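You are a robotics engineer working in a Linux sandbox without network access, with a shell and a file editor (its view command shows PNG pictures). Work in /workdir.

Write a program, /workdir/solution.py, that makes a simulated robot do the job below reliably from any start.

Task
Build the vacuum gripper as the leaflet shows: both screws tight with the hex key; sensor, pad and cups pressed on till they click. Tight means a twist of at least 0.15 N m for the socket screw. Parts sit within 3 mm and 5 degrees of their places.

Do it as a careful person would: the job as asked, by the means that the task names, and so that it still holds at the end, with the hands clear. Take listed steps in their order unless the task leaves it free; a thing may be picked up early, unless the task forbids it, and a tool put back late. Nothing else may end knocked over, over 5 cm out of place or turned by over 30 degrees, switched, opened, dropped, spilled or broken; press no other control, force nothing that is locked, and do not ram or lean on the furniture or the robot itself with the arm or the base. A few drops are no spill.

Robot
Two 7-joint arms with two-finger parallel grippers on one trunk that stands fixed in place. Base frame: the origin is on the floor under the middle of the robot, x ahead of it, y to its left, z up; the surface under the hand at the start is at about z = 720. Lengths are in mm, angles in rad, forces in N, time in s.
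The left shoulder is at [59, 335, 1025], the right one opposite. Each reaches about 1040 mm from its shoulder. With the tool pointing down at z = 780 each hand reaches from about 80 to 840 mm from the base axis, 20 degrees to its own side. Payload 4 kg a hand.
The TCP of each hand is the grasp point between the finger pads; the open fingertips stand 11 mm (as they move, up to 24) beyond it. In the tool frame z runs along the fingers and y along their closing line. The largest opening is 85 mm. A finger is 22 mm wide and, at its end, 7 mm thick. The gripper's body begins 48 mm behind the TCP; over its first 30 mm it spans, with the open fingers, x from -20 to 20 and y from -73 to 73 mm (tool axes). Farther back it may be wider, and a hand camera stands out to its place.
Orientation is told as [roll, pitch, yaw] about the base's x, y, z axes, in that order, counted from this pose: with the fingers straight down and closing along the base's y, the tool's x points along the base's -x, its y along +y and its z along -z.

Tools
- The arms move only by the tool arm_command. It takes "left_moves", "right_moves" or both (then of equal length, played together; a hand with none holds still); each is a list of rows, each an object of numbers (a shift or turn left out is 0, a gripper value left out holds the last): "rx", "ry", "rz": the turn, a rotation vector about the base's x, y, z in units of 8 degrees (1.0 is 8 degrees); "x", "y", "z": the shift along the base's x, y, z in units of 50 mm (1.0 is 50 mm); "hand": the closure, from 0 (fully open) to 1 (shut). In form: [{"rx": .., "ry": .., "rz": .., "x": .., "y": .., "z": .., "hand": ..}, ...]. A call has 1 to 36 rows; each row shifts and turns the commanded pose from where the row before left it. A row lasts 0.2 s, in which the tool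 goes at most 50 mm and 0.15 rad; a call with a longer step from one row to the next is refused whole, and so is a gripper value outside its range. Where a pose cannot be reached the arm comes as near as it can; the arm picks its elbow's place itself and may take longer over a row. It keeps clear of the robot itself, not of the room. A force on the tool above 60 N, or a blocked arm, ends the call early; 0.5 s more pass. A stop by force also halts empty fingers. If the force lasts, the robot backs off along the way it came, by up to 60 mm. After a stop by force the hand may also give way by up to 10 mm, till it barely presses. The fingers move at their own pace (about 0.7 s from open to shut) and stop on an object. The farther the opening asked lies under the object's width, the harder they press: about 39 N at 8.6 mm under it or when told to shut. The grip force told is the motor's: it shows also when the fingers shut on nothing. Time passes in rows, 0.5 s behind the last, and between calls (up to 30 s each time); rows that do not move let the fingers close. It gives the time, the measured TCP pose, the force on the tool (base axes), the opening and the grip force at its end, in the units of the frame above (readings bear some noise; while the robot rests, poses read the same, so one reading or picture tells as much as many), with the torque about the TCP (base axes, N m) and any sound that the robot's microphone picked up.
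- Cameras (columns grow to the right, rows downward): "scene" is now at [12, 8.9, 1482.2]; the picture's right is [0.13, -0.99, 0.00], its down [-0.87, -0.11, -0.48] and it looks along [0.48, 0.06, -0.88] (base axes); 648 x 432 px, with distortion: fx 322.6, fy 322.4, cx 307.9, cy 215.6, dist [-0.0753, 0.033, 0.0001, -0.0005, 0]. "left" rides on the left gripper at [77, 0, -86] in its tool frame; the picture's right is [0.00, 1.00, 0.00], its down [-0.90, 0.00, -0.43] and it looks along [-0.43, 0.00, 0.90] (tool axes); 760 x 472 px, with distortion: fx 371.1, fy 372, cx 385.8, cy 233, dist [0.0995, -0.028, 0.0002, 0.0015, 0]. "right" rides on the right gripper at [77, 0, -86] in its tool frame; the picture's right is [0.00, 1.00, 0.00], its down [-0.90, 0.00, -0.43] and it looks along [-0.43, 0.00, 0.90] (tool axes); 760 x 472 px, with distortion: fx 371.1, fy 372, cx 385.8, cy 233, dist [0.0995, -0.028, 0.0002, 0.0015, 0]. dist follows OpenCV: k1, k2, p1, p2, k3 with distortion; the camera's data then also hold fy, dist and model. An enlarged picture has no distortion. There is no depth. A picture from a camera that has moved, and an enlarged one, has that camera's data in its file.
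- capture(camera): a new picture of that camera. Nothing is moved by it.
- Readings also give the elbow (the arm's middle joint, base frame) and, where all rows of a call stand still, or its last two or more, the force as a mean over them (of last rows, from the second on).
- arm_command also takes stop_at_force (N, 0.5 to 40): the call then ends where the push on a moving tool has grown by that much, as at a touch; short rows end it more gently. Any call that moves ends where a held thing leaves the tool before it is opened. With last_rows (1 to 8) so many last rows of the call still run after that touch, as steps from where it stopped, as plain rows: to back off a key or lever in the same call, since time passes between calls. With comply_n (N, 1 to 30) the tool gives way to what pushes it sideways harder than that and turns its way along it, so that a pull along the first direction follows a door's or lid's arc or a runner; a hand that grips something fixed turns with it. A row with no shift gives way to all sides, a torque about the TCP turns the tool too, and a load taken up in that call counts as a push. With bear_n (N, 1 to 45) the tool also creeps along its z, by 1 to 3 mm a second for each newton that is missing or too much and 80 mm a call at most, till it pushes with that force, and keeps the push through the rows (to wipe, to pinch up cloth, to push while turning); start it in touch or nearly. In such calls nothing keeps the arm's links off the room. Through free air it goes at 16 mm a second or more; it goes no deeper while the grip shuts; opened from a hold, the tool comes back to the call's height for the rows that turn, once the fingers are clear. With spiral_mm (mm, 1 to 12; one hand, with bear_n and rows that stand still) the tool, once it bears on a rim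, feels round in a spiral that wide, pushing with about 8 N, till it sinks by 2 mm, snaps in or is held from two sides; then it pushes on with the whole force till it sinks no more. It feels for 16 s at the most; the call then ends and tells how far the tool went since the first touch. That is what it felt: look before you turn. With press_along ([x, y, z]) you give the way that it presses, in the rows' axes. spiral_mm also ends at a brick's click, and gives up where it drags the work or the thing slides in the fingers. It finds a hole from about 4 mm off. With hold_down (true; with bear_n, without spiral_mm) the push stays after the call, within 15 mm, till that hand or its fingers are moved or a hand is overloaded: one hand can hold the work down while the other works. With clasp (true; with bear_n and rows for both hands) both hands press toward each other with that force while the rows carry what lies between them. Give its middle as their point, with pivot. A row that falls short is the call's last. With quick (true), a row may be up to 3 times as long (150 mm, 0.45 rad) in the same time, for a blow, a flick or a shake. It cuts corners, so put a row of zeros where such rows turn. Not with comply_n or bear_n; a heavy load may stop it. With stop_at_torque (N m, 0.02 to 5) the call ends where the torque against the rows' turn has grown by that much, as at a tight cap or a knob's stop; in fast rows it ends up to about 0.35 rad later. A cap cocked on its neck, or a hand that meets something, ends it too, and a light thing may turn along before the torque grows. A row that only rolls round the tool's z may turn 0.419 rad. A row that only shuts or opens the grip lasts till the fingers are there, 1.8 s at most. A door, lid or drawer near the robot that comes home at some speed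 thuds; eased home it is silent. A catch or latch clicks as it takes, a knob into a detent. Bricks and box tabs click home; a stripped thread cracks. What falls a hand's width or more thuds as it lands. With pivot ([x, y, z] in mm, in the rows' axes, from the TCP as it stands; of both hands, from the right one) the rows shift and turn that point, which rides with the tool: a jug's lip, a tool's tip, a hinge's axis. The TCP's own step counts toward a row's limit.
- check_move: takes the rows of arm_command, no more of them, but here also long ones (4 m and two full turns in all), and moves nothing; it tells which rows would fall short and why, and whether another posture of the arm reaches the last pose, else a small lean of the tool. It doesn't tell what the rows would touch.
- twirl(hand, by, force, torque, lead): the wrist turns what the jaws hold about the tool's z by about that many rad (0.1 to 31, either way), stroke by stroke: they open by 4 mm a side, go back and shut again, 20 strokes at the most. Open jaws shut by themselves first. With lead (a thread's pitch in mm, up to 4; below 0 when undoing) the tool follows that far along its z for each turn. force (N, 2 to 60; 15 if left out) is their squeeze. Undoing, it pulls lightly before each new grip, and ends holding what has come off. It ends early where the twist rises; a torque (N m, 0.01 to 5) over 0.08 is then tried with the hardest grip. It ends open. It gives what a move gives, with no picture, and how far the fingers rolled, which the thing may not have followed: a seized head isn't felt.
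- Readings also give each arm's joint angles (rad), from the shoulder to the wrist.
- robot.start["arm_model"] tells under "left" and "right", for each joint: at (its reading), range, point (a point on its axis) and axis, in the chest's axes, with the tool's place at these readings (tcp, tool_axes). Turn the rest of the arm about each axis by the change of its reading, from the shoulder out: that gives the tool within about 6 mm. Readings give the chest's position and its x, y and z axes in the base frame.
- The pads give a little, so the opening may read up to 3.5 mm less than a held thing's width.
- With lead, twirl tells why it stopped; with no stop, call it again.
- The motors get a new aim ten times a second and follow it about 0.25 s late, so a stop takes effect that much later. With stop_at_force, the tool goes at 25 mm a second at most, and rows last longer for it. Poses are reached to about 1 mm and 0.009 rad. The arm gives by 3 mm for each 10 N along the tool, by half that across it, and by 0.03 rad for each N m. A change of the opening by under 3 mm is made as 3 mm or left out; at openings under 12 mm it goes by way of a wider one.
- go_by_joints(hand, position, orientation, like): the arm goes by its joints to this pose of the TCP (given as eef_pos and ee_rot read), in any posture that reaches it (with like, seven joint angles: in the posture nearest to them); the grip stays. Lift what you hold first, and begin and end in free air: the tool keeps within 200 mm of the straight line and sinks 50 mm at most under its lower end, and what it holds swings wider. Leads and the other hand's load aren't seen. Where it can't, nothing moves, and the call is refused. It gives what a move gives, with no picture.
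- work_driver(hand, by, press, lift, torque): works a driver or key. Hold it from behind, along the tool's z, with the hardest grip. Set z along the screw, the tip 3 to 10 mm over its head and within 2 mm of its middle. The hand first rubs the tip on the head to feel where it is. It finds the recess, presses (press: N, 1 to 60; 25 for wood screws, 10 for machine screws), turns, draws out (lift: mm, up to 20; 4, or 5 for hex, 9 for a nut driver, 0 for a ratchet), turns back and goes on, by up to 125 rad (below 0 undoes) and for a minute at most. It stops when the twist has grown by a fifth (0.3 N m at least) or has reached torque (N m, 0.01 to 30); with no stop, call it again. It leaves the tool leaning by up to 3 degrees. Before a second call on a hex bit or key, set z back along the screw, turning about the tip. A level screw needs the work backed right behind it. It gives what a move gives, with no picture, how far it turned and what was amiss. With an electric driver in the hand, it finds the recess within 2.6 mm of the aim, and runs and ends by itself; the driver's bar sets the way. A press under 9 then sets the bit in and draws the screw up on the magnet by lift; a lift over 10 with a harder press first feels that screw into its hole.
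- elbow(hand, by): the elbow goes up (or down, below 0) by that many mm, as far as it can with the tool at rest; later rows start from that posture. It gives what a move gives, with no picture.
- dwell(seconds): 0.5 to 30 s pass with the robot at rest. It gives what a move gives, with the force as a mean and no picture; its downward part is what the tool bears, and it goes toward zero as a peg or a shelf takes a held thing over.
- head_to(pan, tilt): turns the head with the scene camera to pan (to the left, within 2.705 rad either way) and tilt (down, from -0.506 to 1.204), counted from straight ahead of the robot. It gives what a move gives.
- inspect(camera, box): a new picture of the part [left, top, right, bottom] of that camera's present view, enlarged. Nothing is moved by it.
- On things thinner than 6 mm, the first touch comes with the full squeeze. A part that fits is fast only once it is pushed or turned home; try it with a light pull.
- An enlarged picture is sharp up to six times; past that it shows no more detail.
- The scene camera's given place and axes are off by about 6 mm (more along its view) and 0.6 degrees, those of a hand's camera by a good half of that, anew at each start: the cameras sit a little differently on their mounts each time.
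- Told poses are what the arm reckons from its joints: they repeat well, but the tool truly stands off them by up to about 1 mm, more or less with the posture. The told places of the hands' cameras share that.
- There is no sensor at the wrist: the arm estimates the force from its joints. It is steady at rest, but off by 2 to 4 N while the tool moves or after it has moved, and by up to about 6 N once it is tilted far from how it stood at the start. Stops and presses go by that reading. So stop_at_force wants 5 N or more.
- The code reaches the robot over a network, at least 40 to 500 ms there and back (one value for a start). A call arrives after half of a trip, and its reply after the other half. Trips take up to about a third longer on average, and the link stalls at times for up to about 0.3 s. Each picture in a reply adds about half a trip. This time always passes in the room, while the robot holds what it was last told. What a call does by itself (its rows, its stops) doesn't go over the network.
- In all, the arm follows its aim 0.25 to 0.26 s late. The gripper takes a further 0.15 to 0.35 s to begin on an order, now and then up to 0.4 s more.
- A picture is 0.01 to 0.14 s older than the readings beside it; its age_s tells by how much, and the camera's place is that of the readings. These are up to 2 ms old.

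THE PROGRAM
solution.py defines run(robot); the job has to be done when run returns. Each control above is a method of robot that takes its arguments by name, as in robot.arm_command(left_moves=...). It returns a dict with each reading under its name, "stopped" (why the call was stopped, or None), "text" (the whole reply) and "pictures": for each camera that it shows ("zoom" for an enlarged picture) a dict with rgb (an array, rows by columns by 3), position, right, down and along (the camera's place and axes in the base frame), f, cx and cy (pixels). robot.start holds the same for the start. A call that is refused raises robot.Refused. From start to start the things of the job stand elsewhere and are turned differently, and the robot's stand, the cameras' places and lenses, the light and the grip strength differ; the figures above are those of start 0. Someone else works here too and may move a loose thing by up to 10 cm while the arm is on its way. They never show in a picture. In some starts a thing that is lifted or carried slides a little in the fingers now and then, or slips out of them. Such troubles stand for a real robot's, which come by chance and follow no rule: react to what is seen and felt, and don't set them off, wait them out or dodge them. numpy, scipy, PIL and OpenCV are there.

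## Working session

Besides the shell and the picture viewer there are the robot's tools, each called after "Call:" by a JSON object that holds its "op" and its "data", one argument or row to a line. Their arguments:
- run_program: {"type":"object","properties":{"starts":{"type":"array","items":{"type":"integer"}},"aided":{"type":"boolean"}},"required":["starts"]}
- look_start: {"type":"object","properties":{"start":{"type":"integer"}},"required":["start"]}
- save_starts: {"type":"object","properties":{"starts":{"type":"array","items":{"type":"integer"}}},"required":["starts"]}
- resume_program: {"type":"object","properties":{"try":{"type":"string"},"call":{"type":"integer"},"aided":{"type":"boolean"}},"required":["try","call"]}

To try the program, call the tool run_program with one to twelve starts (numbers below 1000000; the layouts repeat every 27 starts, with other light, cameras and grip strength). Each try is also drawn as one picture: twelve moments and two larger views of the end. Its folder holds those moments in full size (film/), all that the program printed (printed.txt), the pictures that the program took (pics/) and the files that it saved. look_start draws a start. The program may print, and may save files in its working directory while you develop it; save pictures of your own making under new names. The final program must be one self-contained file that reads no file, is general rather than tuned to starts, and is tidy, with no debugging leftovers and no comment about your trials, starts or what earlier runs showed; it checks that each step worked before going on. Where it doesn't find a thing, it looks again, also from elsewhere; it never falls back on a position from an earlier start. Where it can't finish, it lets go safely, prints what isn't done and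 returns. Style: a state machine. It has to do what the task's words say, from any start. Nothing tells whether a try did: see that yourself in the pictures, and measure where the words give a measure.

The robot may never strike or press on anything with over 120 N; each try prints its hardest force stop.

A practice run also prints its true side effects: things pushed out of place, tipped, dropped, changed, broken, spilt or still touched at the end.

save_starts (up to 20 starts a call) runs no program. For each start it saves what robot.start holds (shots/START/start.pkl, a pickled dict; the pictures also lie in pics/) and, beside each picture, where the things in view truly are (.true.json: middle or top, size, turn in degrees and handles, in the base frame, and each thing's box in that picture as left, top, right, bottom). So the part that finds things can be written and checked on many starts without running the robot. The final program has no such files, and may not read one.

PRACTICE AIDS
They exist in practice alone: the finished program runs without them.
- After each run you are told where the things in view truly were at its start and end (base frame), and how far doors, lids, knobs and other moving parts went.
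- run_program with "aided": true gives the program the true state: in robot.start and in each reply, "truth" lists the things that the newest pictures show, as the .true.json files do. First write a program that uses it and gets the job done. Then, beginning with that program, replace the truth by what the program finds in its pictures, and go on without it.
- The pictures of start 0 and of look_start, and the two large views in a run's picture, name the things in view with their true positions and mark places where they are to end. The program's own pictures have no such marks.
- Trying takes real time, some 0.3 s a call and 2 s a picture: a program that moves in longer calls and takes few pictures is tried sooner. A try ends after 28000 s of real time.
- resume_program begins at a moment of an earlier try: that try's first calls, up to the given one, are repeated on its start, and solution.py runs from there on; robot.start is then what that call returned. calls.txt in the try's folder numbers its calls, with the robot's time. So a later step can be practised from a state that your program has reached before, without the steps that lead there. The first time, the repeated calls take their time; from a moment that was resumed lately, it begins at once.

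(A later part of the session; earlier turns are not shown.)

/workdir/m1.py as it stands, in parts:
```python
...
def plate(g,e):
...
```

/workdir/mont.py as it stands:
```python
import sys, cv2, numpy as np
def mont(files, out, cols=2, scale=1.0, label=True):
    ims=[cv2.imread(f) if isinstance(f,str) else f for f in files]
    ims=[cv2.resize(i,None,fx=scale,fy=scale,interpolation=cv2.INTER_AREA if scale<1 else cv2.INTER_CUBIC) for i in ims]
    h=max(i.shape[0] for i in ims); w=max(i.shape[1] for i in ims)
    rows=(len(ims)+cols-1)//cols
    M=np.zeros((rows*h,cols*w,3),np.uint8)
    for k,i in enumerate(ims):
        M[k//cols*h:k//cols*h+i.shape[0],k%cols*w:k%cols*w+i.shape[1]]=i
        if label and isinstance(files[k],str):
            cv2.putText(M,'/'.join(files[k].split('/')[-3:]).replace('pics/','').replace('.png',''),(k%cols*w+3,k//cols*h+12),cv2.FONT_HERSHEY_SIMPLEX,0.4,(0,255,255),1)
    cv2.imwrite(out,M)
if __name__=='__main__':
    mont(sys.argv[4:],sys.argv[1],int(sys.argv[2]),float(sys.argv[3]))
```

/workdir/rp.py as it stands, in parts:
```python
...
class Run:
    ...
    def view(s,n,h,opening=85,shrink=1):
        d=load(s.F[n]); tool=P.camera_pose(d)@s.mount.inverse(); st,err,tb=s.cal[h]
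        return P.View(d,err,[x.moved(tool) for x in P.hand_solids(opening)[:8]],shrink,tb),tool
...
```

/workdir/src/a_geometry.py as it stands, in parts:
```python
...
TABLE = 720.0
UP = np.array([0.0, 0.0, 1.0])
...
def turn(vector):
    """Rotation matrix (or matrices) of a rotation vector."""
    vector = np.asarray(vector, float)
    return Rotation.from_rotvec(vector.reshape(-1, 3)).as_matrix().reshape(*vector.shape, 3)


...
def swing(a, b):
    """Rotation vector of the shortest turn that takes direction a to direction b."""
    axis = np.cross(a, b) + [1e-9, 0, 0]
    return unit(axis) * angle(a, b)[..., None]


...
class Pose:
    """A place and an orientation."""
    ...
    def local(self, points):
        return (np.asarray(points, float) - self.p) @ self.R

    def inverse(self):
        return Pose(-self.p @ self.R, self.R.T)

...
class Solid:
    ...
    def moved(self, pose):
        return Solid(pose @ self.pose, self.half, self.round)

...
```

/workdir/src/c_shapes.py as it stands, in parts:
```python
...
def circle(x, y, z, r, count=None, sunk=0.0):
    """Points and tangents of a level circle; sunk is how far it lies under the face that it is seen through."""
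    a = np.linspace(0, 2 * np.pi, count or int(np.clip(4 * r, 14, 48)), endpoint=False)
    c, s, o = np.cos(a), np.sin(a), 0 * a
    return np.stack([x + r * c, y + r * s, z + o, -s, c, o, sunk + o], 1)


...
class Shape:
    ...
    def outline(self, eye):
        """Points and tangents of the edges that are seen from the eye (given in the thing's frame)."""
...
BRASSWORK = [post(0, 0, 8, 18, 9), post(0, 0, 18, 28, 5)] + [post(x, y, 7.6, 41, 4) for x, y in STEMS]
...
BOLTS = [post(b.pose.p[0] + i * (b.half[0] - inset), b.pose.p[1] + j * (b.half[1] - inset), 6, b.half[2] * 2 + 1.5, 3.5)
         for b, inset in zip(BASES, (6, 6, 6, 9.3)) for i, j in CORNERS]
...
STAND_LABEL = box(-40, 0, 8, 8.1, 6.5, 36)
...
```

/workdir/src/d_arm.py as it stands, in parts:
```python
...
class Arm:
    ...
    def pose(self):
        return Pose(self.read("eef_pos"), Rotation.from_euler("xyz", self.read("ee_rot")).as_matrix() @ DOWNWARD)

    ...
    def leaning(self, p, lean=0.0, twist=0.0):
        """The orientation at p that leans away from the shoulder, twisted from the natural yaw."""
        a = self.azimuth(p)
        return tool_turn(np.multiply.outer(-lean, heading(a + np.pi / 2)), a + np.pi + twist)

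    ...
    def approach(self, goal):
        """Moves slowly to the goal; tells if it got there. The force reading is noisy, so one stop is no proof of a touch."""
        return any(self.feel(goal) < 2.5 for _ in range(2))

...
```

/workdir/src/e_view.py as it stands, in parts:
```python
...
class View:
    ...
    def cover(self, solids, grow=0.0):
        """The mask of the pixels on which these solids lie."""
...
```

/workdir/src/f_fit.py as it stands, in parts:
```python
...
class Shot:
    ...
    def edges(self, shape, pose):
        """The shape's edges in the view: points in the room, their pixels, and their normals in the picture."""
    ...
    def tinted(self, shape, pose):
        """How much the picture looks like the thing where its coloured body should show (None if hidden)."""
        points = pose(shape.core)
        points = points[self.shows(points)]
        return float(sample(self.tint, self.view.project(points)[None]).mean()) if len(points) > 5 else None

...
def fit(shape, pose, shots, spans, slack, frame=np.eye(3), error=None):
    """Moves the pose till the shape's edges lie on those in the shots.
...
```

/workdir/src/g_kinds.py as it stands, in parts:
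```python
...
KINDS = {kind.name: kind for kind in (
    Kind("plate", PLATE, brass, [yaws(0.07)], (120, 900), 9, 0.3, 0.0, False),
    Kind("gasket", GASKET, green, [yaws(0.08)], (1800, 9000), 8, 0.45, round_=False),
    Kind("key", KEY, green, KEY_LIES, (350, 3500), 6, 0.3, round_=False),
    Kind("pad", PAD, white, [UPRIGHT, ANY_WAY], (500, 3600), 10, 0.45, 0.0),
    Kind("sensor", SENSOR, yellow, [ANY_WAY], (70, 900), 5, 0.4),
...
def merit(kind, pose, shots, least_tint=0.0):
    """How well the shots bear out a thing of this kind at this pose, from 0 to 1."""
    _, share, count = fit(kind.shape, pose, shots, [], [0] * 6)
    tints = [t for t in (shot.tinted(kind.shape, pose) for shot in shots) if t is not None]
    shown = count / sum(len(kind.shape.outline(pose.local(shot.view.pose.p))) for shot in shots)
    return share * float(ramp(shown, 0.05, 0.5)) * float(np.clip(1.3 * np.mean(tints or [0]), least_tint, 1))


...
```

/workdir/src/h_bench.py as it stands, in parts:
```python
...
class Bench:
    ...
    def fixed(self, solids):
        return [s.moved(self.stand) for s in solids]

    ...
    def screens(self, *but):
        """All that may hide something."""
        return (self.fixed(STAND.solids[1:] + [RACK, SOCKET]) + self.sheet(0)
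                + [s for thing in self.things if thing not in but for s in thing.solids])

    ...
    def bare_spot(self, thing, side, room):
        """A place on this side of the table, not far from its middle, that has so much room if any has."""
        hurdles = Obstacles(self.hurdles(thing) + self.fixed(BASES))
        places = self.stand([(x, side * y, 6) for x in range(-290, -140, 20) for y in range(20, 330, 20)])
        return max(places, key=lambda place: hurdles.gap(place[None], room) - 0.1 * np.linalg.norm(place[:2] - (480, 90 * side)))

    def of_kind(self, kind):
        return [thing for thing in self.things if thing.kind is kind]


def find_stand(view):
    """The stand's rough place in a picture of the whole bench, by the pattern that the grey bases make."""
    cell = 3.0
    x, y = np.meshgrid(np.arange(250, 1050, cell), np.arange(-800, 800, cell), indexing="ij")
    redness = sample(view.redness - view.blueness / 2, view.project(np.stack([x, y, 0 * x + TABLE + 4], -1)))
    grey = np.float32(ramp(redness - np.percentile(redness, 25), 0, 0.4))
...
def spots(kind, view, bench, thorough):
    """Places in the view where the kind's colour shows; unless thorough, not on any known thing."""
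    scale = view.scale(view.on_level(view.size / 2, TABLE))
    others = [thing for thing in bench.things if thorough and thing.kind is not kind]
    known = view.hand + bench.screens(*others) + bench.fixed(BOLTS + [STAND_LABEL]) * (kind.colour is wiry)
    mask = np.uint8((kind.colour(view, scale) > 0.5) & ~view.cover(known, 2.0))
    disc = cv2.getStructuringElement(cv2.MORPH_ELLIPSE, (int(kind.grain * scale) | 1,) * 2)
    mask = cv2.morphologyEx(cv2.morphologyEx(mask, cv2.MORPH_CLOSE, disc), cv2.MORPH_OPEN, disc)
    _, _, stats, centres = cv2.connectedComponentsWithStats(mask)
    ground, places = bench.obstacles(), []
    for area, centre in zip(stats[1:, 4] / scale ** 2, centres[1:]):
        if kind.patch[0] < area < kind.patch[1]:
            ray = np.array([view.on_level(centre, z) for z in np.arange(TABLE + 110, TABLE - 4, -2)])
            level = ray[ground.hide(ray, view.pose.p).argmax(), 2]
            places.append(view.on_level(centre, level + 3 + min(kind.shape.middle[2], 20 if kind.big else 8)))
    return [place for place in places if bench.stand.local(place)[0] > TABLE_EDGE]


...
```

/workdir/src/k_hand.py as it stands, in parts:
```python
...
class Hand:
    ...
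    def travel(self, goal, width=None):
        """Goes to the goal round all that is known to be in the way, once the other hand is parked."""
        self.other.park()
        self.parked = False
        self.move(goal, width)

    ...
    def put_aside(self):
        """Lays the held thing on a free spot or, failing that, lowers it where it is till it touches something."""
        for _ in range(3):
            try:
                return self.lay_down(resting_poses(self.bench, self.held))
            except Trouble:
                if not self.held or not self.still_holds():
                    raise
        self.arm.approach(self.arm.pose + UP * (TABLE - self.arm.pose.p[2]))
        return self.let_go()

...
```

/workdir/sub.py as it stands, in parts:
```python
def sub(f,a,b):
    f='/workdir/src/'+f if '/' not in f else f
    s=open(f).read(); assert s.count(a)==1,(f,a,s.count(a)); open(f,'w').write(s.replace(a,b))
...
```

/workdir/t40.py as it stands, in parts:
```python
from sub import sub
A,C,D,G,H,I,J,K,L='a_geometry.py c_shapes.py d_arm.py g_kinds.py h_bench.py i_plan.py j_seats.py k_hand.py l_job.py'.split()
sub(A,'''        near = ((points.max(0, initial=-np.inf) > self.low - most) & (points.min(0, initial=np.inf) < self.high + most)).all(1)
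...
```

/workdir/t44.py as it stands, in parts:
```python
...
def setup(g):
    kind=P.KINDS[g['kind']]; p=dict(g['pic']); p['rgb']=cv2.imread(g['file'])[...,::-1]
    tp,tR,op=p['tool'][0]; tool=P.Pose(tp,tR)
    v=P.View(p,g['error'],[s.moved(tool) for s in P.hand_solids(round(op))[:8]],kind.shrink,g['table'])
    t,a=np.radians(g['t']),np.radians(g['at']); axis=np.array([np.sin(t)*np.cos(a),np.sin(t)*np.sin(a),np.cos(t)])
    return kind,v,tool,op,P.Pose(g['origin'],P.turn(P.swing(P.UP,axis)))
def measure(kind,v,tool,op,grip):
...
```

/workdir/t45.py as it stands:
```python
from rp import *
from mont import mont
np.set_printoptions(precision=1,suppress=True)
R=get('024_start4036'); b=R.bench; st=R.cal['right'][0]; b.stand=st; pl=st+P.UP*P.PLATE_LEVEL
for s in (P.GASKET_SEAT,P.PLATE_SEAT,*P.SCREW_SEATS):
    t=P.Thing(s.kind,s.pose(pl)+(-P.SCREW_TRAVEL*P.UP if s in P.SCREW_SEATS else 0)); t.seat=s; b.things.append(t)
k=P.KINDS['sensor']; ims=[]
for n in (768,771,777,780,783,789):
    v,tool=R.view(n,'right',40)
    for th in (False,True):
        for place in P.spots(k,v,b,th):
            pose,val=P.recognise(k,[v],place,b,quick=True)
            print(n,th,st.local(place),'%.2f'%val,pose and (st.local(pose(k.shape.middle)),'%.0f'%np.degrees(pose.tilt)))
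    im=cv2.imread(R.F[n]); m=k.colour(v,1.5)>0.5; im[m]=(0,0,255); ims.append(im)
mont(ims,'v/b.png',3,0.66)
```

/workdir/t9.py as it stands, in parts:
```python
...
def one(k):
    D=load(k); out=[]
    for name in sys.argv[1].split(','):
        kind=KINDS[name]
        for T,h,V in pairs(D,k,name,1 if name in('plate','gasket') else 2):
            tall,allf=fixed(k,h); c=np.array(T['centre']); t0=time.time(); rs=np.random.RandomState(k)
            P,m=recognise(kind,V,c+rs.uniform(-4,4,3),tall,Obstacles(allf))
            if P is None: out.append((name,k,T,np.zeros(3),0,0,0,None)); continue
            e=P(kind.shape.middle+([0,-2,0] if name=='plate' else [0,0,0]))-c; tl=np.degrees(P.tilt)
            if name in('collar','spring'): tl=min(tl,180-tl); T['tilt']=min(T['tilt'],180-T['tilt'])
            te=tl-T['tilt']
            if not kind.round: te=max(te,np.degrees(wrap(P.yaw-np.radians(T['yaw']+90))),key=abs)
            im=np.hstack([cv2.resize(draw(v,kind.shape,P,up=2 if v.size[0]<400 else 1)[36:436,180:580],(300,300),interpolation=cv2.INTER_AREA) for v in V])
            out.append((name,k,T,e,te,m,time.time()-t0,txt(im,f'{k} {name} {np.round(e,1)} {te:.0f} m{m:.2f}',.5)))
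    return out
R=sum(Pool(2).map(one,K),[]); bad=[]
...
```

View /workdir/v/b.png

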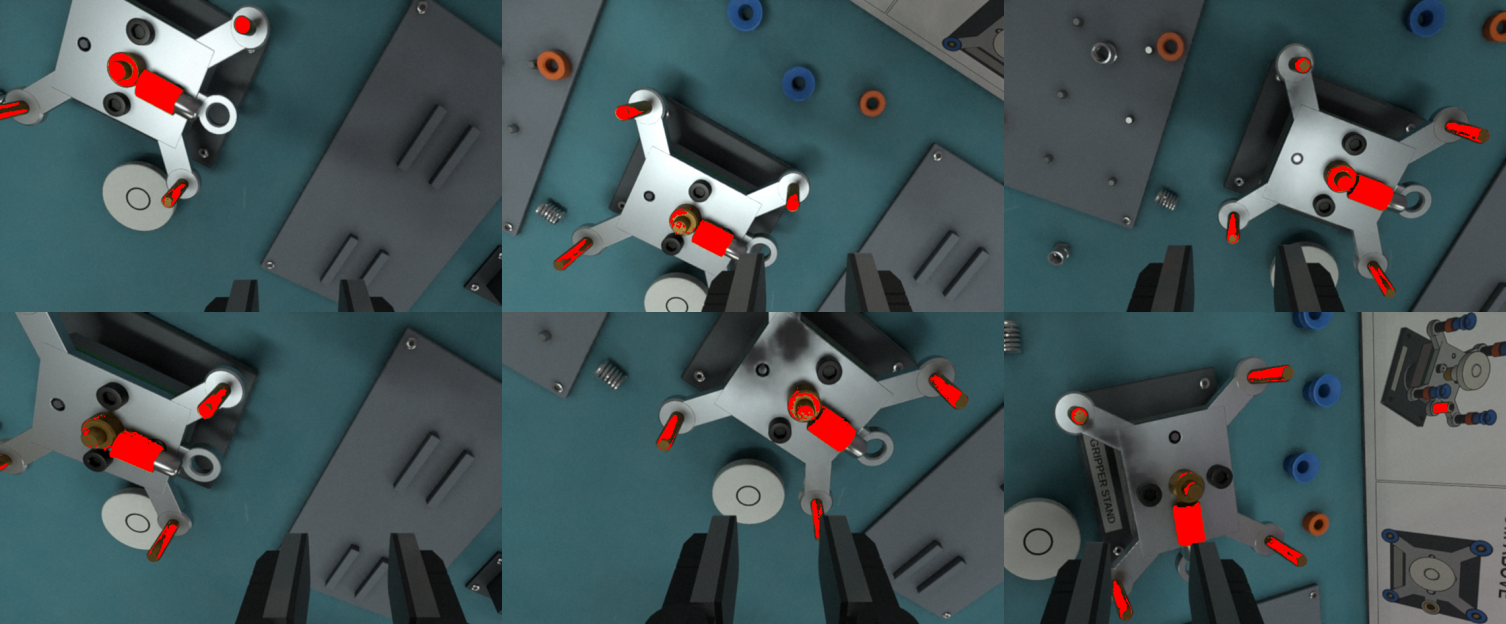

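```bash
cd /workdir && cat src/d_arm.py && grep -n "def resting_poses" -A32 src/i_plan.py && cat sub.py
```

```text
# ---------------------------------------------------------------------------------------------
# The arms
# ---------------------------------------------------------------------------------------------

UPPER_ARM, FOREARM, WRIST_TO_TCP = 420.8, 314.3, 309.5


class Trouble(Exception):
    """A step did not work and is worth another try."""


class Slipped(Trouble):
    """The held thing seems to have left the fingers."""


def tool_turn(lean, yaw):
    """The tool's orientation: turned by yaw about the vertical, then leaned by a rotation vector."""
    return turn(lean) @ turn(np.multiply.outer(yaw, UP)) @ DOWNWARD


def lean_and_yaw(R):
    """The inverse of tool_turn."""
    lean = swing(-UP, R[..., 2])
    upright = turn(-lean) @ R @ DOWNWARD
    return lean, np.arctan2(upright[..., 1, 0], upright[..., 0, 0])


class Arm:
    """One arm with its gripper. Its natural yaw has the hand camera on the side far from the shoulder.

    sounds is what has been heard during its moves; tried lists the tool poses at which the present step has been tried.
    """

    def __init__(self, robot, name):
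        self.robot, self.name = robot, name
        self.side = 1 if name == "left" else -1
        self.shoulder = np.array([59.0, 335.0 * self.side, 1025.0])
        self.reply = robot.start
        self.sounds, self.tried, self.at_rest = "", [], True

    def read(self, what):
        return self.reply[f"{self.name}_{what}"]

    @property
    def pose(self):
        return Pose(self.read("eef_pos"), Rotation.from_euler("xyz", self.read("ee_rot")).as_matrix() @ DOWNWARD)

    @property
    def opening(self):
        return self.read("opening")

    @property
    def force(self):
        return np.array(self.read("wrist_force"))

    @property
    def parking(self):
        p = np.array([470.0, 340.0 * self.side, 1100.0])
        return Pose(p, self.leaning(p))

    def parked_other(self):
        """The room that the other hand takes up while it is parked."""
        x, y, z = self.parking.p
        return post(x + 20, -y, z - 30, z + 400, 110)

    def azimuth(self, p):
        return np.arctan2(p[..., 1] - self.shoulder[1], p[..., 0] - self.shoulder[0])

    def leaning(self, p, lean=0.0, twist=0.0):
        """The orientation at p that leans away from the shoulder, twisted from the natural yaw."""
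        a = self.azimuth(p)
        return tool_turn(np.multiply.outer(-lean, heading(a + np.pi / 2)), a + np.pi + twist)

    def strain(self, p, R):
        """How awkward tool poses are with the elbow up; infinite where the arm cannot take them."""
        z = R[..., 2]
        span = p - WRIST_TO_TCP * z - self.shoulder
        reach = np.linalg.norm(span, axis=-1)
        out = unit(span)
        across = unit(np.cross(UP, out))
        cos = np.clip((UPPER_ARM ** 2 + reach ** 2 - FOREARM ** 2) / (2 * UPPER_ARM * reach), -1, 1)[..., None]
        forearm = unit(span - UPPER_ARM * (cos * out + np.sqrt(1 - cos ** 2) * np.cross(out, across)))
        roll = abs(np.arctan2((z * across).sum(-1), (z * np.cross(across, forearm)).sum(-1)))
        bend = angle(z, forearm)
        spin = angle(R[..., 1], np.cross(z, forearm))
        twist = abs(wrap(lean_and_yaw(R)[1] - self.azimuth(p) - np.pi))
        ahead = span[..., 0]
        excess = [(reach - 690) / 25, (420 - reach) / 40, (0.55 - bend) / 0.2, (bend - 1.75) / 0.15,
                  (spin - 1.7) / 0.5, roll / 1.3, twist / 2.2, (180 - ahead) / 50]
        able = ((reach > 345) & (reach < 731) & (bend > 0.25) & (bend < 1.97) & (ahead > 110)
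                & (roll < 1.9) & (spin < 2.55) & (twist < 2.55))
        return np.where(able, sum(np.maximum(e, 0) ** 2 for e in excess), np.inf)

    def reluctance(self, tool):
        """The cost of trying a tool pose that is much like those tried before."""
        return 2.0 * sum(tool.distance(tried) < 25 for tried in self.tried)

    def within_reach(self, pose, reach=715.0):
        """The pose, drawn toward the shoulder if the arm would have to stretch for it."""
        span = pose.p - WRIST_TO_TCP * pose.axis - self.shoulder
        excess = np.hypot(*span[:2]) - np.sqrt(reach ** 2 - span[2] ** 2)
        return pose + -max(excess, 0) * unit(span * [1, 1, 0])

    def between(self, start, goal, step, twist_near=0.0):
        """Poses from start to goal, a row apart, on the side of the turn that the wrist allows."""
        (lean0, yaw0), (lean1, yaw1) = lean_and_yaw(start.R), lean_and_yaw(goal.R)
        middle0, middle1 = self.azimuth(start.p) + np.pi + twist_near, self.azimuth(goal.p) + np.pi
        yaw0, yaw1 = middle0 + wrap(yaw0 - middle0), middle1 + wrap(yaw1 - middle1)
        turned = np.hypot(np.linalg.norm(lean1 - lean0), yaw1 - yaw0)
        n = int(np.ceil(max(1, np.linalg.norm(goal.p - start.p) / step, turned / 0.13)))
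        return [Pose(start.p + t * (goal.p - start.p), tool_turn(lean0 + t * (lean1 - lean0), yaw0 + t * (yaw1 - yaw0)))
                for t in np.arange(1, n + 1) / n]

    def rows(self, legs):
        """Rows of arm_command for legs of (goal pose, mm per row), from where the tool stands."""
        rows, last, twist = [], self.pose, -self.side * self.read("joint angles")[6]
        for goal, step in legs:
            for pose in self.between(last, goal, step, twist):
                spin = Rotation.from_matrix(pose.R @ last.R.T).as_rotvec() / np.radians(8)
                values = [*(pose.p - last.p) / 50, *spin]
                rows.append(dict(zip(("x", "y", "z", "rx", "ry", "rz"), map(float, values))))
                last = pose
            twist = 0.0
        return rows

    def call(self, tool, **arguments):
        self.reply = getattr(self.robot, tool)(**arguments)
        self.at_rest = tool == "dwell"
        self.sounds += "".join(line for line in self.reply["text"].split("\n") if line.startswith("heard"))
        if "left the tool" in (self.reply["stopped"] or ""):
            raise Slipped("the fingers have closed further on the part")
        return self.reply["stopped"]

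    def play(self, rows, **options):
        """Plays the rows; tells why they were stopped, if they were."""
        for i in range(0, len(rows), 36):
            stopped = self.call("arm_command", **{self.name + "_moves": rows[i:i + 36]}, **options)
            if stopped:
                return stopped
        return None

    def rest(self):
        """Waits till the last move has died away."""
        if not self.at_rest:
            self.call("dwell", seconds=0.5)

    def go(self, legs, width=None):
        """Moves through free air, and sets the opening on the way."""
        rows = self.rows(legs)
        if width is not None:
            rows[0]["hand"] = float(np.clip(1 - width / STROKE, 0, 1))
        stopped = self.play(rows)
        goal = legs[-1][0]
        if not stopped and self.pose.distance(goal) > 8:
            stopped = self.play(self.rows([(goal, 25)]))
        if stopped or self.pose.distance(goal) > 12:
            raise Trouble(f"the {self.name} arm did not get to its goal ({stopped})")

    def settle(self, goal, tolerance=0.5):
        """Takes out what is left of the error after a move."""
        for gain in (1.0, 0.7, 0.7):
            pose = self.pose
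            if np.linalg.norm(pose.p - goal.p) < tolerance and pose.distance(goal) < tolerance + 0.8:
                return
            self.play(self.rows([(Pose(pose.p + gain * (goal.p - pose.p), goal.R), 8)]) + [{}])

    def feel(self, goal, step=5.0):
        """Moves slowly to the goal or to a touch; tells how far it stayed short along the way."""
        way = unit(goal.p - self.pose.p)
        self.play(self.rows([(goal, step)]), stop_at_force=6.0)
        return float((goal.p - self.pose.p) @ way)

    def approach(self, goal):
        """Moves slowly to the goal; tells if it got there. With the noisy force reading, one stop proves no touch."""
        return any(self.feel(goal) < 2.5 for _ in range(2))

    def set_width(self, width):
        """Opens or shuts the fingers. A soft part that gives way in them is taken for one that has left."""
        with contextlib.suppress(Slipped):
            self.play([{"hand": float(np.clip(1 - width / STROKE, 0, 1))}])

    def raise_elbow(self):
        """Brings the elbow back up if it has swung out to the side."""
        pose = self.pose
        across = unit(np.cross(UP, pose.p - WRIST_TO_TCP * pose.axis - self.shoulder))
        if abs((self.read("elbow") - self.shoulder) @ across) > 90:
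            self.call("elbow", hand=self.name, by=200)


255:def resting_poses(bench, thing):
256-    """Poses in which the thing may be laid on free spots of the table."""
257-    shape, poses = thing.kind.shape, []
258-    for place in (bench.bare_spot(thing, side, shape.radius + 70) for side in (-1, 1)):
259-        for tilt in RESTING_TILTS[thing.kind.name]:
260-            for R in yaws(np.pi / 6, first=turn([tilt, 0, 0])) if tilt or not thing.kind.round else UPRIGHT:
261-                pose = Pose(place - R @ shape.middle, R)
262-                poses.append(pose + UP * (TABLE + 0.2 - pose(shape.skin)[:, 2].min()))
263-    return poses
264-
265-
266-def plan(bench, arms, thing, goals, ignored=(), daring=0.0):
267-    """The cost of bringing the thing to one of the goals, and the first carry for it.
268-
269-    goals are pairs of a pose and an extra cost; with none, the thing is only to be laid aside.
270-    """
271-    kind, grips = thing.kind, grips_of(thing.kind.name, daring > 0)
272-    rooms = {arm: Room(bench, arm, thing, *ignored, daring=daring) for arm in arms}
273-    ways = ways_out(bench.bare_skin(kind.shape, thing.pose), bench.obstacles(thing, *ignored))
274-    if daring and not ways:
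275-        ways = [[UP * STANDOFF]]
276-
277-    def stops(pose, ways, extra=0.0):
278-        return [Stop(arm, kind, grips, pose, ways, rooms[arm], extra) for arm in arms]
279-
280-    starts = stops(thing.pose, ways)
281-    ends = [stop for pose, extra in goals for stop in stops(pose, [[UP * STANDOFF]], extra)]
282-    direct = cheapest(starts, [], ends) if ends else (np.inf,)
283-    if direct[0] < 2 * CARRY_COST + 1.5:
284-        return direct
285-    rests = [stops(pose, [[UP * STANDOFF]], 0.3 * pose.tilt * (not goals)) for pose in resting_poses(bench, thing)]
286-    return cheapest(starts, rests, ends) if ends else cheapest(starts, [], sum(rests, []))
287-
def sub(f,a,b):
    f='/workdir/src/'+f if '/' not in f else f
    s=open(f).read(); assert s.count(a)==1,(f,a,s.count(a)); open(f,'w').write(s.replace(a,b))
def cut(f,a,b,new):
    """replace from marker a up to (not including) marker b"""
    f='/workdir/src/'+f if '/' not in f else f
    s=open(f).read(); assert s.count(a)==1,(f,a,s.count(a)); i=s.index(a); j=s.index(b,i+1) if b else len(s)
    open(f,'w').write(s[:i]+new+s[j:])
```

```bash
cd /workdir && python3 - <<'EOF'
from sub import *
sub('h_bench.py','''    others = [thing for thing in bench.things if thorough and thing.kind is not kind]
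    known = view.hand + bench.screens(*others) + bench.fixed(BOLTS + [STAND_LABEL]) * (kind.colour is wiry)
    mask = np.uint8((kind.colour(view, scale) > 0.5) & ~view.cover(known, 2.0))
''','''    others = [s for thing in bench.things if thorough and thing.kind is not kind for s in thing.solids]
    known = view.cover(bench.screens(), 2.0) & ~view.cover(others, 2.0) | view.cover(view.hand + bench.alike(kind), 2.0)
    mask = np.uint8((kind.colour(view, scale) > 0.5) & ~known)
''')
sub('h_bench.py','''        return [thing for thing in self.things if thing.kind is kind]
''','''        return [thing for thing in self.things if thing.kind is kind]

    def alike(self, kind):
        """The known solids that look like a thing of this kind."""
        brasswork = [s.moved(plate.pose) for plate in self.of_kind(KINDS["plate"]) for s in BRASSWORK]
        return ([s for thing in self.of_kind(kind) for s in thing.solids] + brasswork * (kind.colour is yellow)
                + self.fixed(BOLTS + [STAND_LABEL]) * (kind.colour is wiry))
''')
sub('k_hand.py','''        """Lays the held thing on a free spot or, failing that, lowers it where it is till it touches something."""
        for _ in range(3):
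''','''        """Lays the held thing on a free spot or, failing that, lowers it there as it is till something touches."""
        arm = self.arm
        for _ in range(3):
''')
sub('k_hand.py','''        self.arm.approach(self.arm.pose + UP * (TABLE - self.arm.pose.p[2]))
''','''        room = self.held.kind.shape.radius + 70
        spot = self.bench.bare_spot(self.held, arm.side, room)
        with contextlib.suppress(Trouble):
            self.travel(Pose(spot + UP * room, arm.leaning(spot)))
        arm.approach(arm.pose + UP * (TABLE - arm.pose.p[2]))
''')
EOF
python3 t45.py
(time python3 t44.py "4,1.5,0.1,4,0.06" sensor screw collar cup spring pad) 2>&1 | tail -16
```

```text
768 True [ -1.9 -21.3  67. ] 0.63 (array([ -0.9, -26.8,  66.9]), '88')
771 True [  0.4 -17.3  67. ] 0.75 (array([ -2.1, -26.1,  65.3]), '90')
777 True [ -1.6 -22.4  67. ] 0.70 (array([ -1.7, -13.8,  66.7]), '87')
780 True [ -0.3 -20.8  67. ] 0.75 (array([ -2.9, -24.8,  63.2]), '86')
783 True [ -1.2 -21.9  67. ] 0.72 (array([ -2.1, -15. ,  63.6]), '87')
789 True [ -3.2 -21.4  67. ] 0.63 (array([ -2.4, -14.3,  65.2]), '88')
sensor end-on  n= 18 (0, 0): 0 0.1 | (3, 0.7): 5 0.5 | (-3, -0.7): 0 0.3 | (10, 0):14 5.4 | (-10, 0):18 4.9 | (0, 3): 0 0.2 | (0, -3): 0 0.1
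sensor oblique n=  3 (0, 0): 0 0.3 | (3, 0.7): 3 1.9 | (-3, -0.7): 2 1.5 | (10, 0): 3 4.3 | (-10, 0): 3 4.0 | (0, 3): 2 1.7 | (0, -3): 3 1.7
screw  end-on  n= 29 (0, 0): 0 0.1 | (3, 0.7):18 1.6 | (-3, -0.7): 6 1.1 | (10, 0):29 4.5 | (-10, 0):29 4.4 | (0, 3): 3 0.3 | (0, -3): 2 0.3
screw  oblique n= 10 (0, 0): 0 0.2 | (3, 0.7): 1 1.1 | (-3, -0.7): 3 1.4 | (10, 0):10 4.0 | (-10, 0): 9 4.0 | (0, 3): 4 1.4 | (0, -3): 4 1.3
collar end-on  n=  1 (0, 0): 0 0.1 | (3, 0.7): 0 0.3 | (-3, -0.7): 0 0.5 | (10, 0): 0 1.2 | (-10, 0): 0 1.4 | (0, 3): 0 0.3 | (0, -3): 0 0.5
collar oblique n= 30 (0, 0): 0 0.1 | (3, 0.7): 0 0.6 | (-3, -0.7): 0 0.5 | (10, 0): 0 0.9 | (-10, 0): 0 1.0 | (0, 3): 0 0.6 | (0, -3): 0 1.0
cup    end-on  n=  5 (0, 0): 0 0.1 | (3, 0.7): 1 0.9 | (-3, -0.7): 0 0.7 | (10, 0): 5 3.0 | (-10, 0): 5 3.0 | (0, 3): 0 0.4 | (0, -3): 0 0.3
cup    oblique n= 19 (0, 0): 0 0.1 | (3, 0.7): 0 0.6 | (-3, -0.7): 0 0.6 | (10, 0):15 1.7 | (-10, 0): 5 0.4 | (0, 3): 5 1.0 | (0, -3): 0 0.5
spring end-on  n=  2 (0, 0): 0 0.2 | (3, 0.7): 0 0.2 | (-3, -0.7): 0 0.4 | (10, 0): 2 2.6 | (-10, 0): 2 2.6 | (0, 3): 2 2.6 | (0, -3): 0 0.5
spring oblique n= 31 (0, 0): 0 0.1 | (3, 0.7): 2 0.8 | (-3, -0.7): 0 0.7 | (10, 0):28 2.6 | (-10, 0):29 2.1 | (0, 3):15 1.4 | (0, -3): 2 1.1
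pad    end-on  n=  1 (0, 0): 0 0.1 | (3, 0.7): 0 0.1 | (-3, -0.7): 0 0.2 | (10, 0): 1 3.7 | (-10, 0): 1 2.2 | (0, 3): 0 0.2 | (0, -3): 0 0.1
pad    oblique n=  7 (0, 0): 0 0.1 | (3, 0.7): 0 0.6 | (-3, -0.7): 0 0.5 | (10, 0): 3 1.5 | (-10, 0): 4 3.2 | (0, 3): 0 1.4 | (0, -3): 0 0.3

real	1m17.256s
user	2m18.317s
sys	0m3.932s
```

```bash
cd /workdir && for p in "0,0,0.1,4,0.06" "4,0.7,0.1,4,0.06" ; do python3 t44.py "$p" sensor screw collar cup spring pad | sed 's/([-0-9., ]*)://g'; done
```

```text
0,0,0.1,4,0.06
sensor end-on  n= 18  0 0.1 |  5 0.5 |  0 0.3 | 18 5.5 | 18 6.0 | 15 6.1 | 16 7.0
sensor oblique n=  3  0 0.3 |  3 1.9 |  2 1.5 |  3 4.3 |  3 4.0 |  1 0.8 |  2 1.9
screw  end-on  n= 29  0 0.1 | 18 1.6 |  6 1.1 | 29 4.5 | 25 4.4 |  9 0.3 |  5 0.3
screw  oblique n= 10  0 0.2 |  1 1.1 |  3 1.4 |  8 4.0 | 10 4.1 |  2 1.2 |  4 1.4
collar end-on  n=  1  0 0.1 |  0 0.3 |  0 0.5 |  0 1.2 |  0 1.4 |  0 0.3 |  0 0.5
collar oblique n= 30  0 0.1 |  0 0.6 |  0 0.5 |  0 0.9 |  0 1.0 |  0 0.5 |  0 1.0
cup    end-on  n=  5  0 0.1 |  0 0.9 |  0 0.8 |  5 2.8 |  4 2.6 |  0 0.4 |  1 0.3
cup    oblique n= 19  0 0.1 |  0 0.6 |  0 0.6 | 15 1.7 | 16 2.3 |  5 1.0 |  1 0.7
spring end-on  n=  2  0 0.2 |  0 0.2 |  0 0.4 |  2 2.6 |  2 2.6 |  2 2.6 |  0 0.5
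spring oblique n= 31  0 0.1 |  4 0.7 |  3 0.7 | 26 2.7 | 23 2.0 | 17 1.8 |  8 1.1
pad    end-on  n=  1  0 0.1 |  0 0.1 |  0 0.2 |  1 3.7 |  1 2.2 |  0 0.1 |  0 0.2
pad    oblique n=  7  0 0.1 |  0 0.6 |  0 0.5 |  2 1.3 |  0 0.3 |  0 1.4 |  1 1.3
4,0.7,0.1,4,0.06
sensor end-on  n= 18  0 0.1 |  5 0.5 |  1 0.3 | 10 5.3 | 14 4.7 |  2 0.2 |  1 0.1
sensor oblique n=  3  0 0.3 |  3 1.9 |  2 1.5 |  3 4.3 |  3 4.0 |  1 0.8 |  3 1.9
screw  end-on  n= 29  0 0.1 | 18 1.6 |  6 1.1 | 29 4.5 | 27 4.4 |  4 0.3 |  1 0.3
screw  oblique n= 10  0 0.2 |  1 1.1 |  3 1.4 |  8 4.0 | 10 4.1 |  4 1.4 |  4 1.2
collar end-on  n=  1  0 0.1 |  0 0.3 |  0 0.5 |  0 1.2 |  0 1.4 |  0 0.3 |  0 0.5
collar oblique n= 30  0 0.1 |  0 0.6 |  0 0.5 |  0 0.9 |  0 1.0 |  0 0.3 |  0 1.0
cup    end-on  n=  5  0 0.1 |  1 0.9 |  0 0.7 |  4 3.0 |  3 2.5 |  0 0.4 |  1 0.3
cup    oblique n= 19  0 0.1 |  0 0.6 |  0 0.6 | 13 1.6 |  5 0.4 |  5 1.0 |  0 0.6
spring end-on  n=  2  0 0.2 |  0 0.2 |  0 0.4 |  2 2.6 |  2 2.6 |  2 2.6 |  0 0.5
spring oblique n= 31  0 0.1 |  2 0.7 |  0 0.7 | 27 2.6 | 26 2.0 | 15 1.3 |  2 1.1
pad    end-on  n=  1  0 0.1 |  0 0.1 |  0 0.2 |  1 3.7 |  1 2.2 |  0 0.1 |  0 0.1
pad    oblique n=  7  0 0.1 |  0 0.6 |  0 0.5 |  2 1.3 |  0 0.3 |  0 1.4 |  1 1.3
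```

```bash
cd /workdir && for p in "0,0,0.1,4,0.06" "4,1.0,0.1,4,0.06" ; do python3 t44.py "$p" gasket plate | sed 's/([-0-9., ]*)://g'; done; python3 t44.py "4,1.0,0.1,4,0.06" sensor screw collar cup spring pad | sed 's/([-0-9., ]*)://g'
```

```text
0,0,0.1,4,0.06
gasket oblique n=  9  0 0.0 |  0 0.9 |  0 0.9 |  0 0.6 |  0 0.6 |  8 3.0 |  7 3.0
plate  oblique n=  3  0 0.0 |  3 2.4 |  3 2.4 |  3 5.7 |  3 5.7 |  3 3.0 |  3 3.0
4,1.0,0.1,4,0.06
gasket oblique n=  9  0 0.0 |  0 0.9 |  0 0.9 |  0 0.6 |  1 0.6 |  8 3.0 |  7 3.0
plate  oblique n=  3  0 0.0 |  3 2.4 |  3 2.4 |  3 5.7 |  3 5.7 |  3 3.0 |  3 3.0
4,1.0,0.1,4,0.06
sensor end-on  n= 18  0 0.1 |  5 0.5 |  0 0.3 | 10 5.3 | 18 4.9 |  1 0.2 |  1 0.1
sensor oblique n=  3  0 0.3 |  3 1.9 |  2 1.5 |  3 4.3 |  3 4.0 |  2 1.7 |  3 1.7
screw  end-on  n= 29  0 0.1 | 18 1.6 |  6 1.1 | 29 4.5 | 28 4.4 |  4 0.3 |  2 0.3
screw  oblique n= 10  0 0.2 |  1 1.1 |  3 1.4 |  9 4.0 | 10 4.1 |  4 1.4 |  4 1.3
collar end-on  n=  1  0 0.1 |  0 0.3 |  0 0.5 |  0 1.2 |  0 1.4 |  0 0.3 |  0 0.5
collar oblique n= 30  0 0.1 |  0 0.6 |  0 0.5 |  0 0.9 |  0 1.0 |  0 0.3 |  0 1.0
cup    end-on  n=  5  0 0.1 |  1 0.9 |  0 0.7 |  4 3.0 |  5 3.0 |  0 0.4 |  0 0.3
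cup    oblique n= 19  0 0.1 |  0 0.6 |  0 0.6 | 13 1.6 |  5 0.4 |  5 1.0 |  0 0.5
spring end-on  n=  2  0 0.2 |  0 0.2 |  0 0.4 |  2 2.6 |  2 2.6 |  2 2.6 |  0 0.5
spring oblique n= 31  0 0.1 |  2 0.7 |  0 0.7 | 27 2.6 | 26 2.0 | 15 1.3 |  2 1.1
pad    end-on  n=  1  0 0.1 |  0 0.1 |  0 0.2 |  1 3.7 |  1 2.2 |  0 0.2 |  0 0.1
pad    oblique n=  7  0 0.1 |  0 0.6 |  0 0.5 |  2 1.3 |  0 0.5 |  0 1.4 |  1 1.3
```

```bash
cd /workdir && cat > t46.py <<'EOF'
from t44 import *
from mont import mont
P.WS,P.WT,P.TRIG,P.NG,P.TS=4,1.0,0.1,4,0.06
ims=[]
for name in ('gasket','plate'):
    L=[g for g in G if g['kind']==name and max(map(abs,g['err']))<2 and g['mid'][2]>790 and min(g['tilt'],180-g['tilt'])<5 and g['d']<3][::3][:3]
    for g in L:
        kind,v,tool,op,grip=setup(g); pose=tool@grip; mid=pose(kind.shape.middle)
        shots=kind.shots([v],mid,[])
        p,share,count=P.fit(kind.shape,pose,shots,[3.0]+P.SPANS,[1.5,1.5,1.5,.01,.03,.03])
        print(name,g['file'],'share %.2f count %d of %d merit %.2f tint %s'%(share,count,len(kind.shape.outline(pose.local(v.pose.p))),P.merit(kind,p,shots),shots[0].tinted(kind.shape,p)),np.round(p.p-pose.p,1))
        im=cv2.imread(g['file'])
        for q in shots[0].edges(kind.shape,p)[1]: cv2.circle(im,tuple(np.int32(q)),2,(0,0,255),-1)
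        ims.append(im)
mont(ims,'v/b.png',3,0.66)
EOF
python3 t46.py; cat t43.py
```

```text
gasket runs/021_start12/pics/294_zoom.png share 0.13 count 115 of 126 merit 0.13 tint 0.9495477676391602 [ 1.   0.4 -0.7]
gasket runs/021_start15/pics/290_zoom.png share 0.15 count 121 of 126 merit 0.15 tint 0.8302636742591858 [-1.2  1.2  1.5]
gasket runs/021_start27/pics/291_zoom.png share 0.64 count 116 of 126 merit 0.64 tint 0.9666666388511658 [ 0.1  0.1 -0. ]
plate runs/021_start35/pics/305_zoom.png share 0.14 count 289 of 416 merit 0.10 tint 0.5116616487503052 [1.1 1.1 1. ]
plate runs/022_start29/pics/408_zoom.png share 0.18 count 265 of 422 merit 0.12 tint 0.491777628660202 [-0.5 -0.6 -0.8]
plate runs/022_start44/pics/421_zoom.png share 0.19 count 257 of 422 merit 0.10 tint 0.3954768180847168 [ 0.3 -0.3 -0.3]
"""Collects every in-hand look (view, tool, opening, logged grip, truth) of the logged runs."""
import glob,re,pickle,os,numpy as np,prog as P,rv,cv2
out=[]
for f in sorted(glob.glob('runs/02[12]_*/log.txt')):
    run=f[:-8].split('/')[-1]
    ps=sorted(int(os.path.basename(x)[1:5]) for x in glob.glob(f'runs/{run}/p[0-9]*.pkl'))
    if not ps: print('no pictures',run); continue
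    fs=sorted(glob.glob(f'runs/{run}/pics/*zoom.png'),key=lambda f:int(os.path.basename(f).split('_')[0]))
    job=rv.job_at(run,10**4)
    for l in open(f):
        m=re.search(r'^ *(\d+).*measure_grip ([LR]) -> (\S+) <(\S+) (\S+) (\S+) t(\d+)@(\S+) y(\S+)> +(\w+)\[(.*?)\] op([\d.]+) err\[(.*?)\] tilt(\d+)',l)
        if not m: continue
        n=max(p for p in ps if p<=int(m[1])); p=pickle.load(open(f'runs/{run}/p{n:04d}.pkl','rb'))
        h=job.left if m[2]=='L' else job.right
        out.append(dict(run=run,n=n,file=fs[ps.index(n)],pic=p,error=h.camera.error,table=h.camera.table,kind=m[10],d=float(m[3]),
            origin=[float(m[i]) for i in (4,5,6)],t=float(m[7]),at=float(m[8]),y=float(m[9]),op=float(m[12]),err=[float(x) for x in m[13].split()],tilt=int(m[14]),mid=[float(x) for x in m[11].split()]))
pickle.dump(out,open('v/grips.pkl','wb')); print(len(out),out[0])
```

View /workdir/v/b.png

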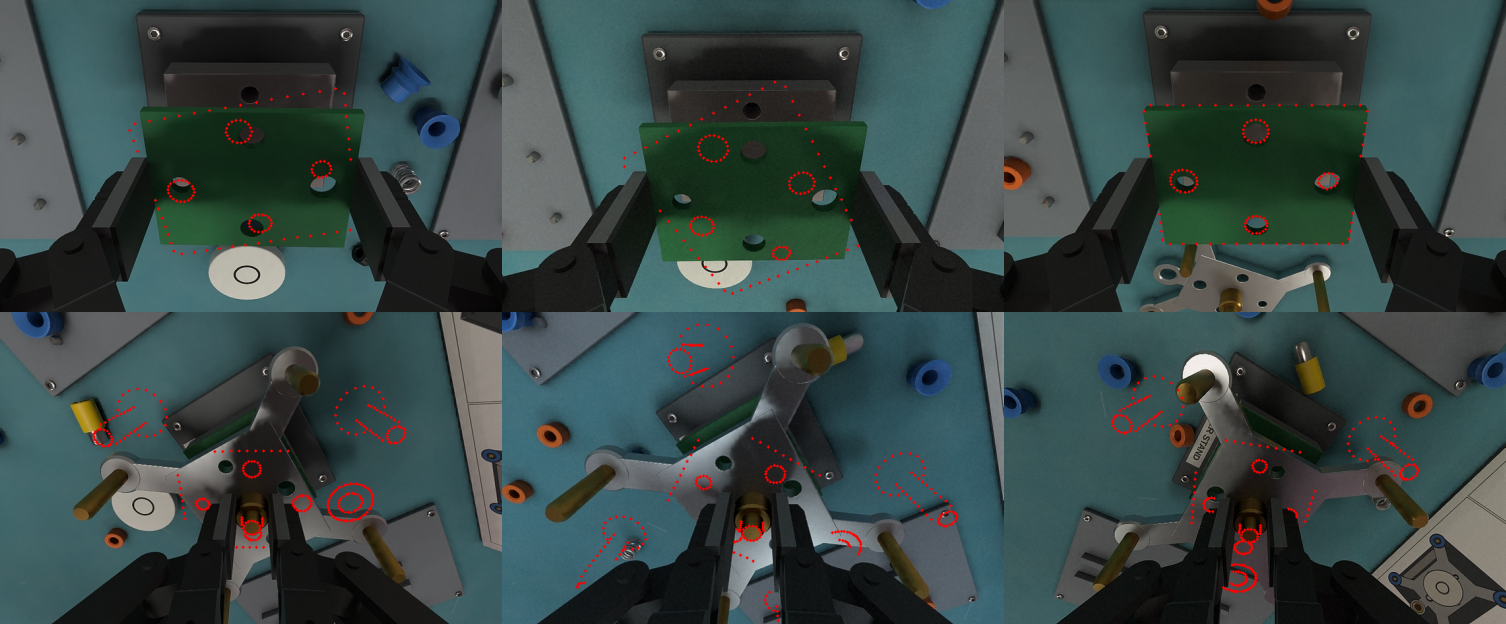

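```bash
cd /workdir && python3 - <<'EOF'
from sub import *
sub('/workdir/t44.py','''    return kind,v,tool,op,P.Pose(g['origin'],P.turn(P.swing(P.UP,axis)))''','''    if not kind.round:
        pose=P.Pose(tool(g['origin'])); pose=P.fit(kind.shape,pose,kind.shots([v],pose.p,[]),[3.0]+P.SPANS,[.5,.5,.2,.01,.01,.03])[0]
        return kind,v,tool,op,tool.inverse()@pose
    return kind,v,tool,op,P.Pose(g['origin'],P.turn(P.swing(P.UP,axis)))''')
EOF
for p in "0,0,0.1,4,0.06" "4,1.0,0.1,4,0.06" "4,0.5,0.1,4,0.06"; do python3 t44.py "$p" gasket plate | sed 's/([-0-9., ]*)://g'; done
```

```text
0,0,0.1,4,0.06
gasket oblique n=  9  0 0.2 |  0 0.3 |  0 0.3 |  1 1.1 |  0 1.2 |  6 1.6 |  0 1.2
plate  oblique n=  3  0 0.0 |  0 0.3 |  0 0.1 |  0 0.0 |  0 0.1 |  0 0.0 |  0 0.0
4,1.0,0.1,4,0.06
gasket oblique n=  9  1 0.2 |  0 0.3 |  0 0.3 |  1 1.1 |  0 1.2 |  7 1.6 |  0 1.2
plate  oblique n=  3  0 0.0 |  0 0.3 |  0 0.1 |  0 0.0 |  0 0.1 |  0 0.0 |  0 0.0
4,0.5,0.1,4,0.06
gasket oblique n=  9  1 0.2 |  0 0.3 |  0 0.3 |  1 1.1 |  0 1.2 |  7 1.6 |  0 1.2
plate  oblique n=  3  0 0.0 |  0 0.3 |  0 0.1 |  0 0.0 |  0 0.1 |  0 0.0 |  0 0.0
```

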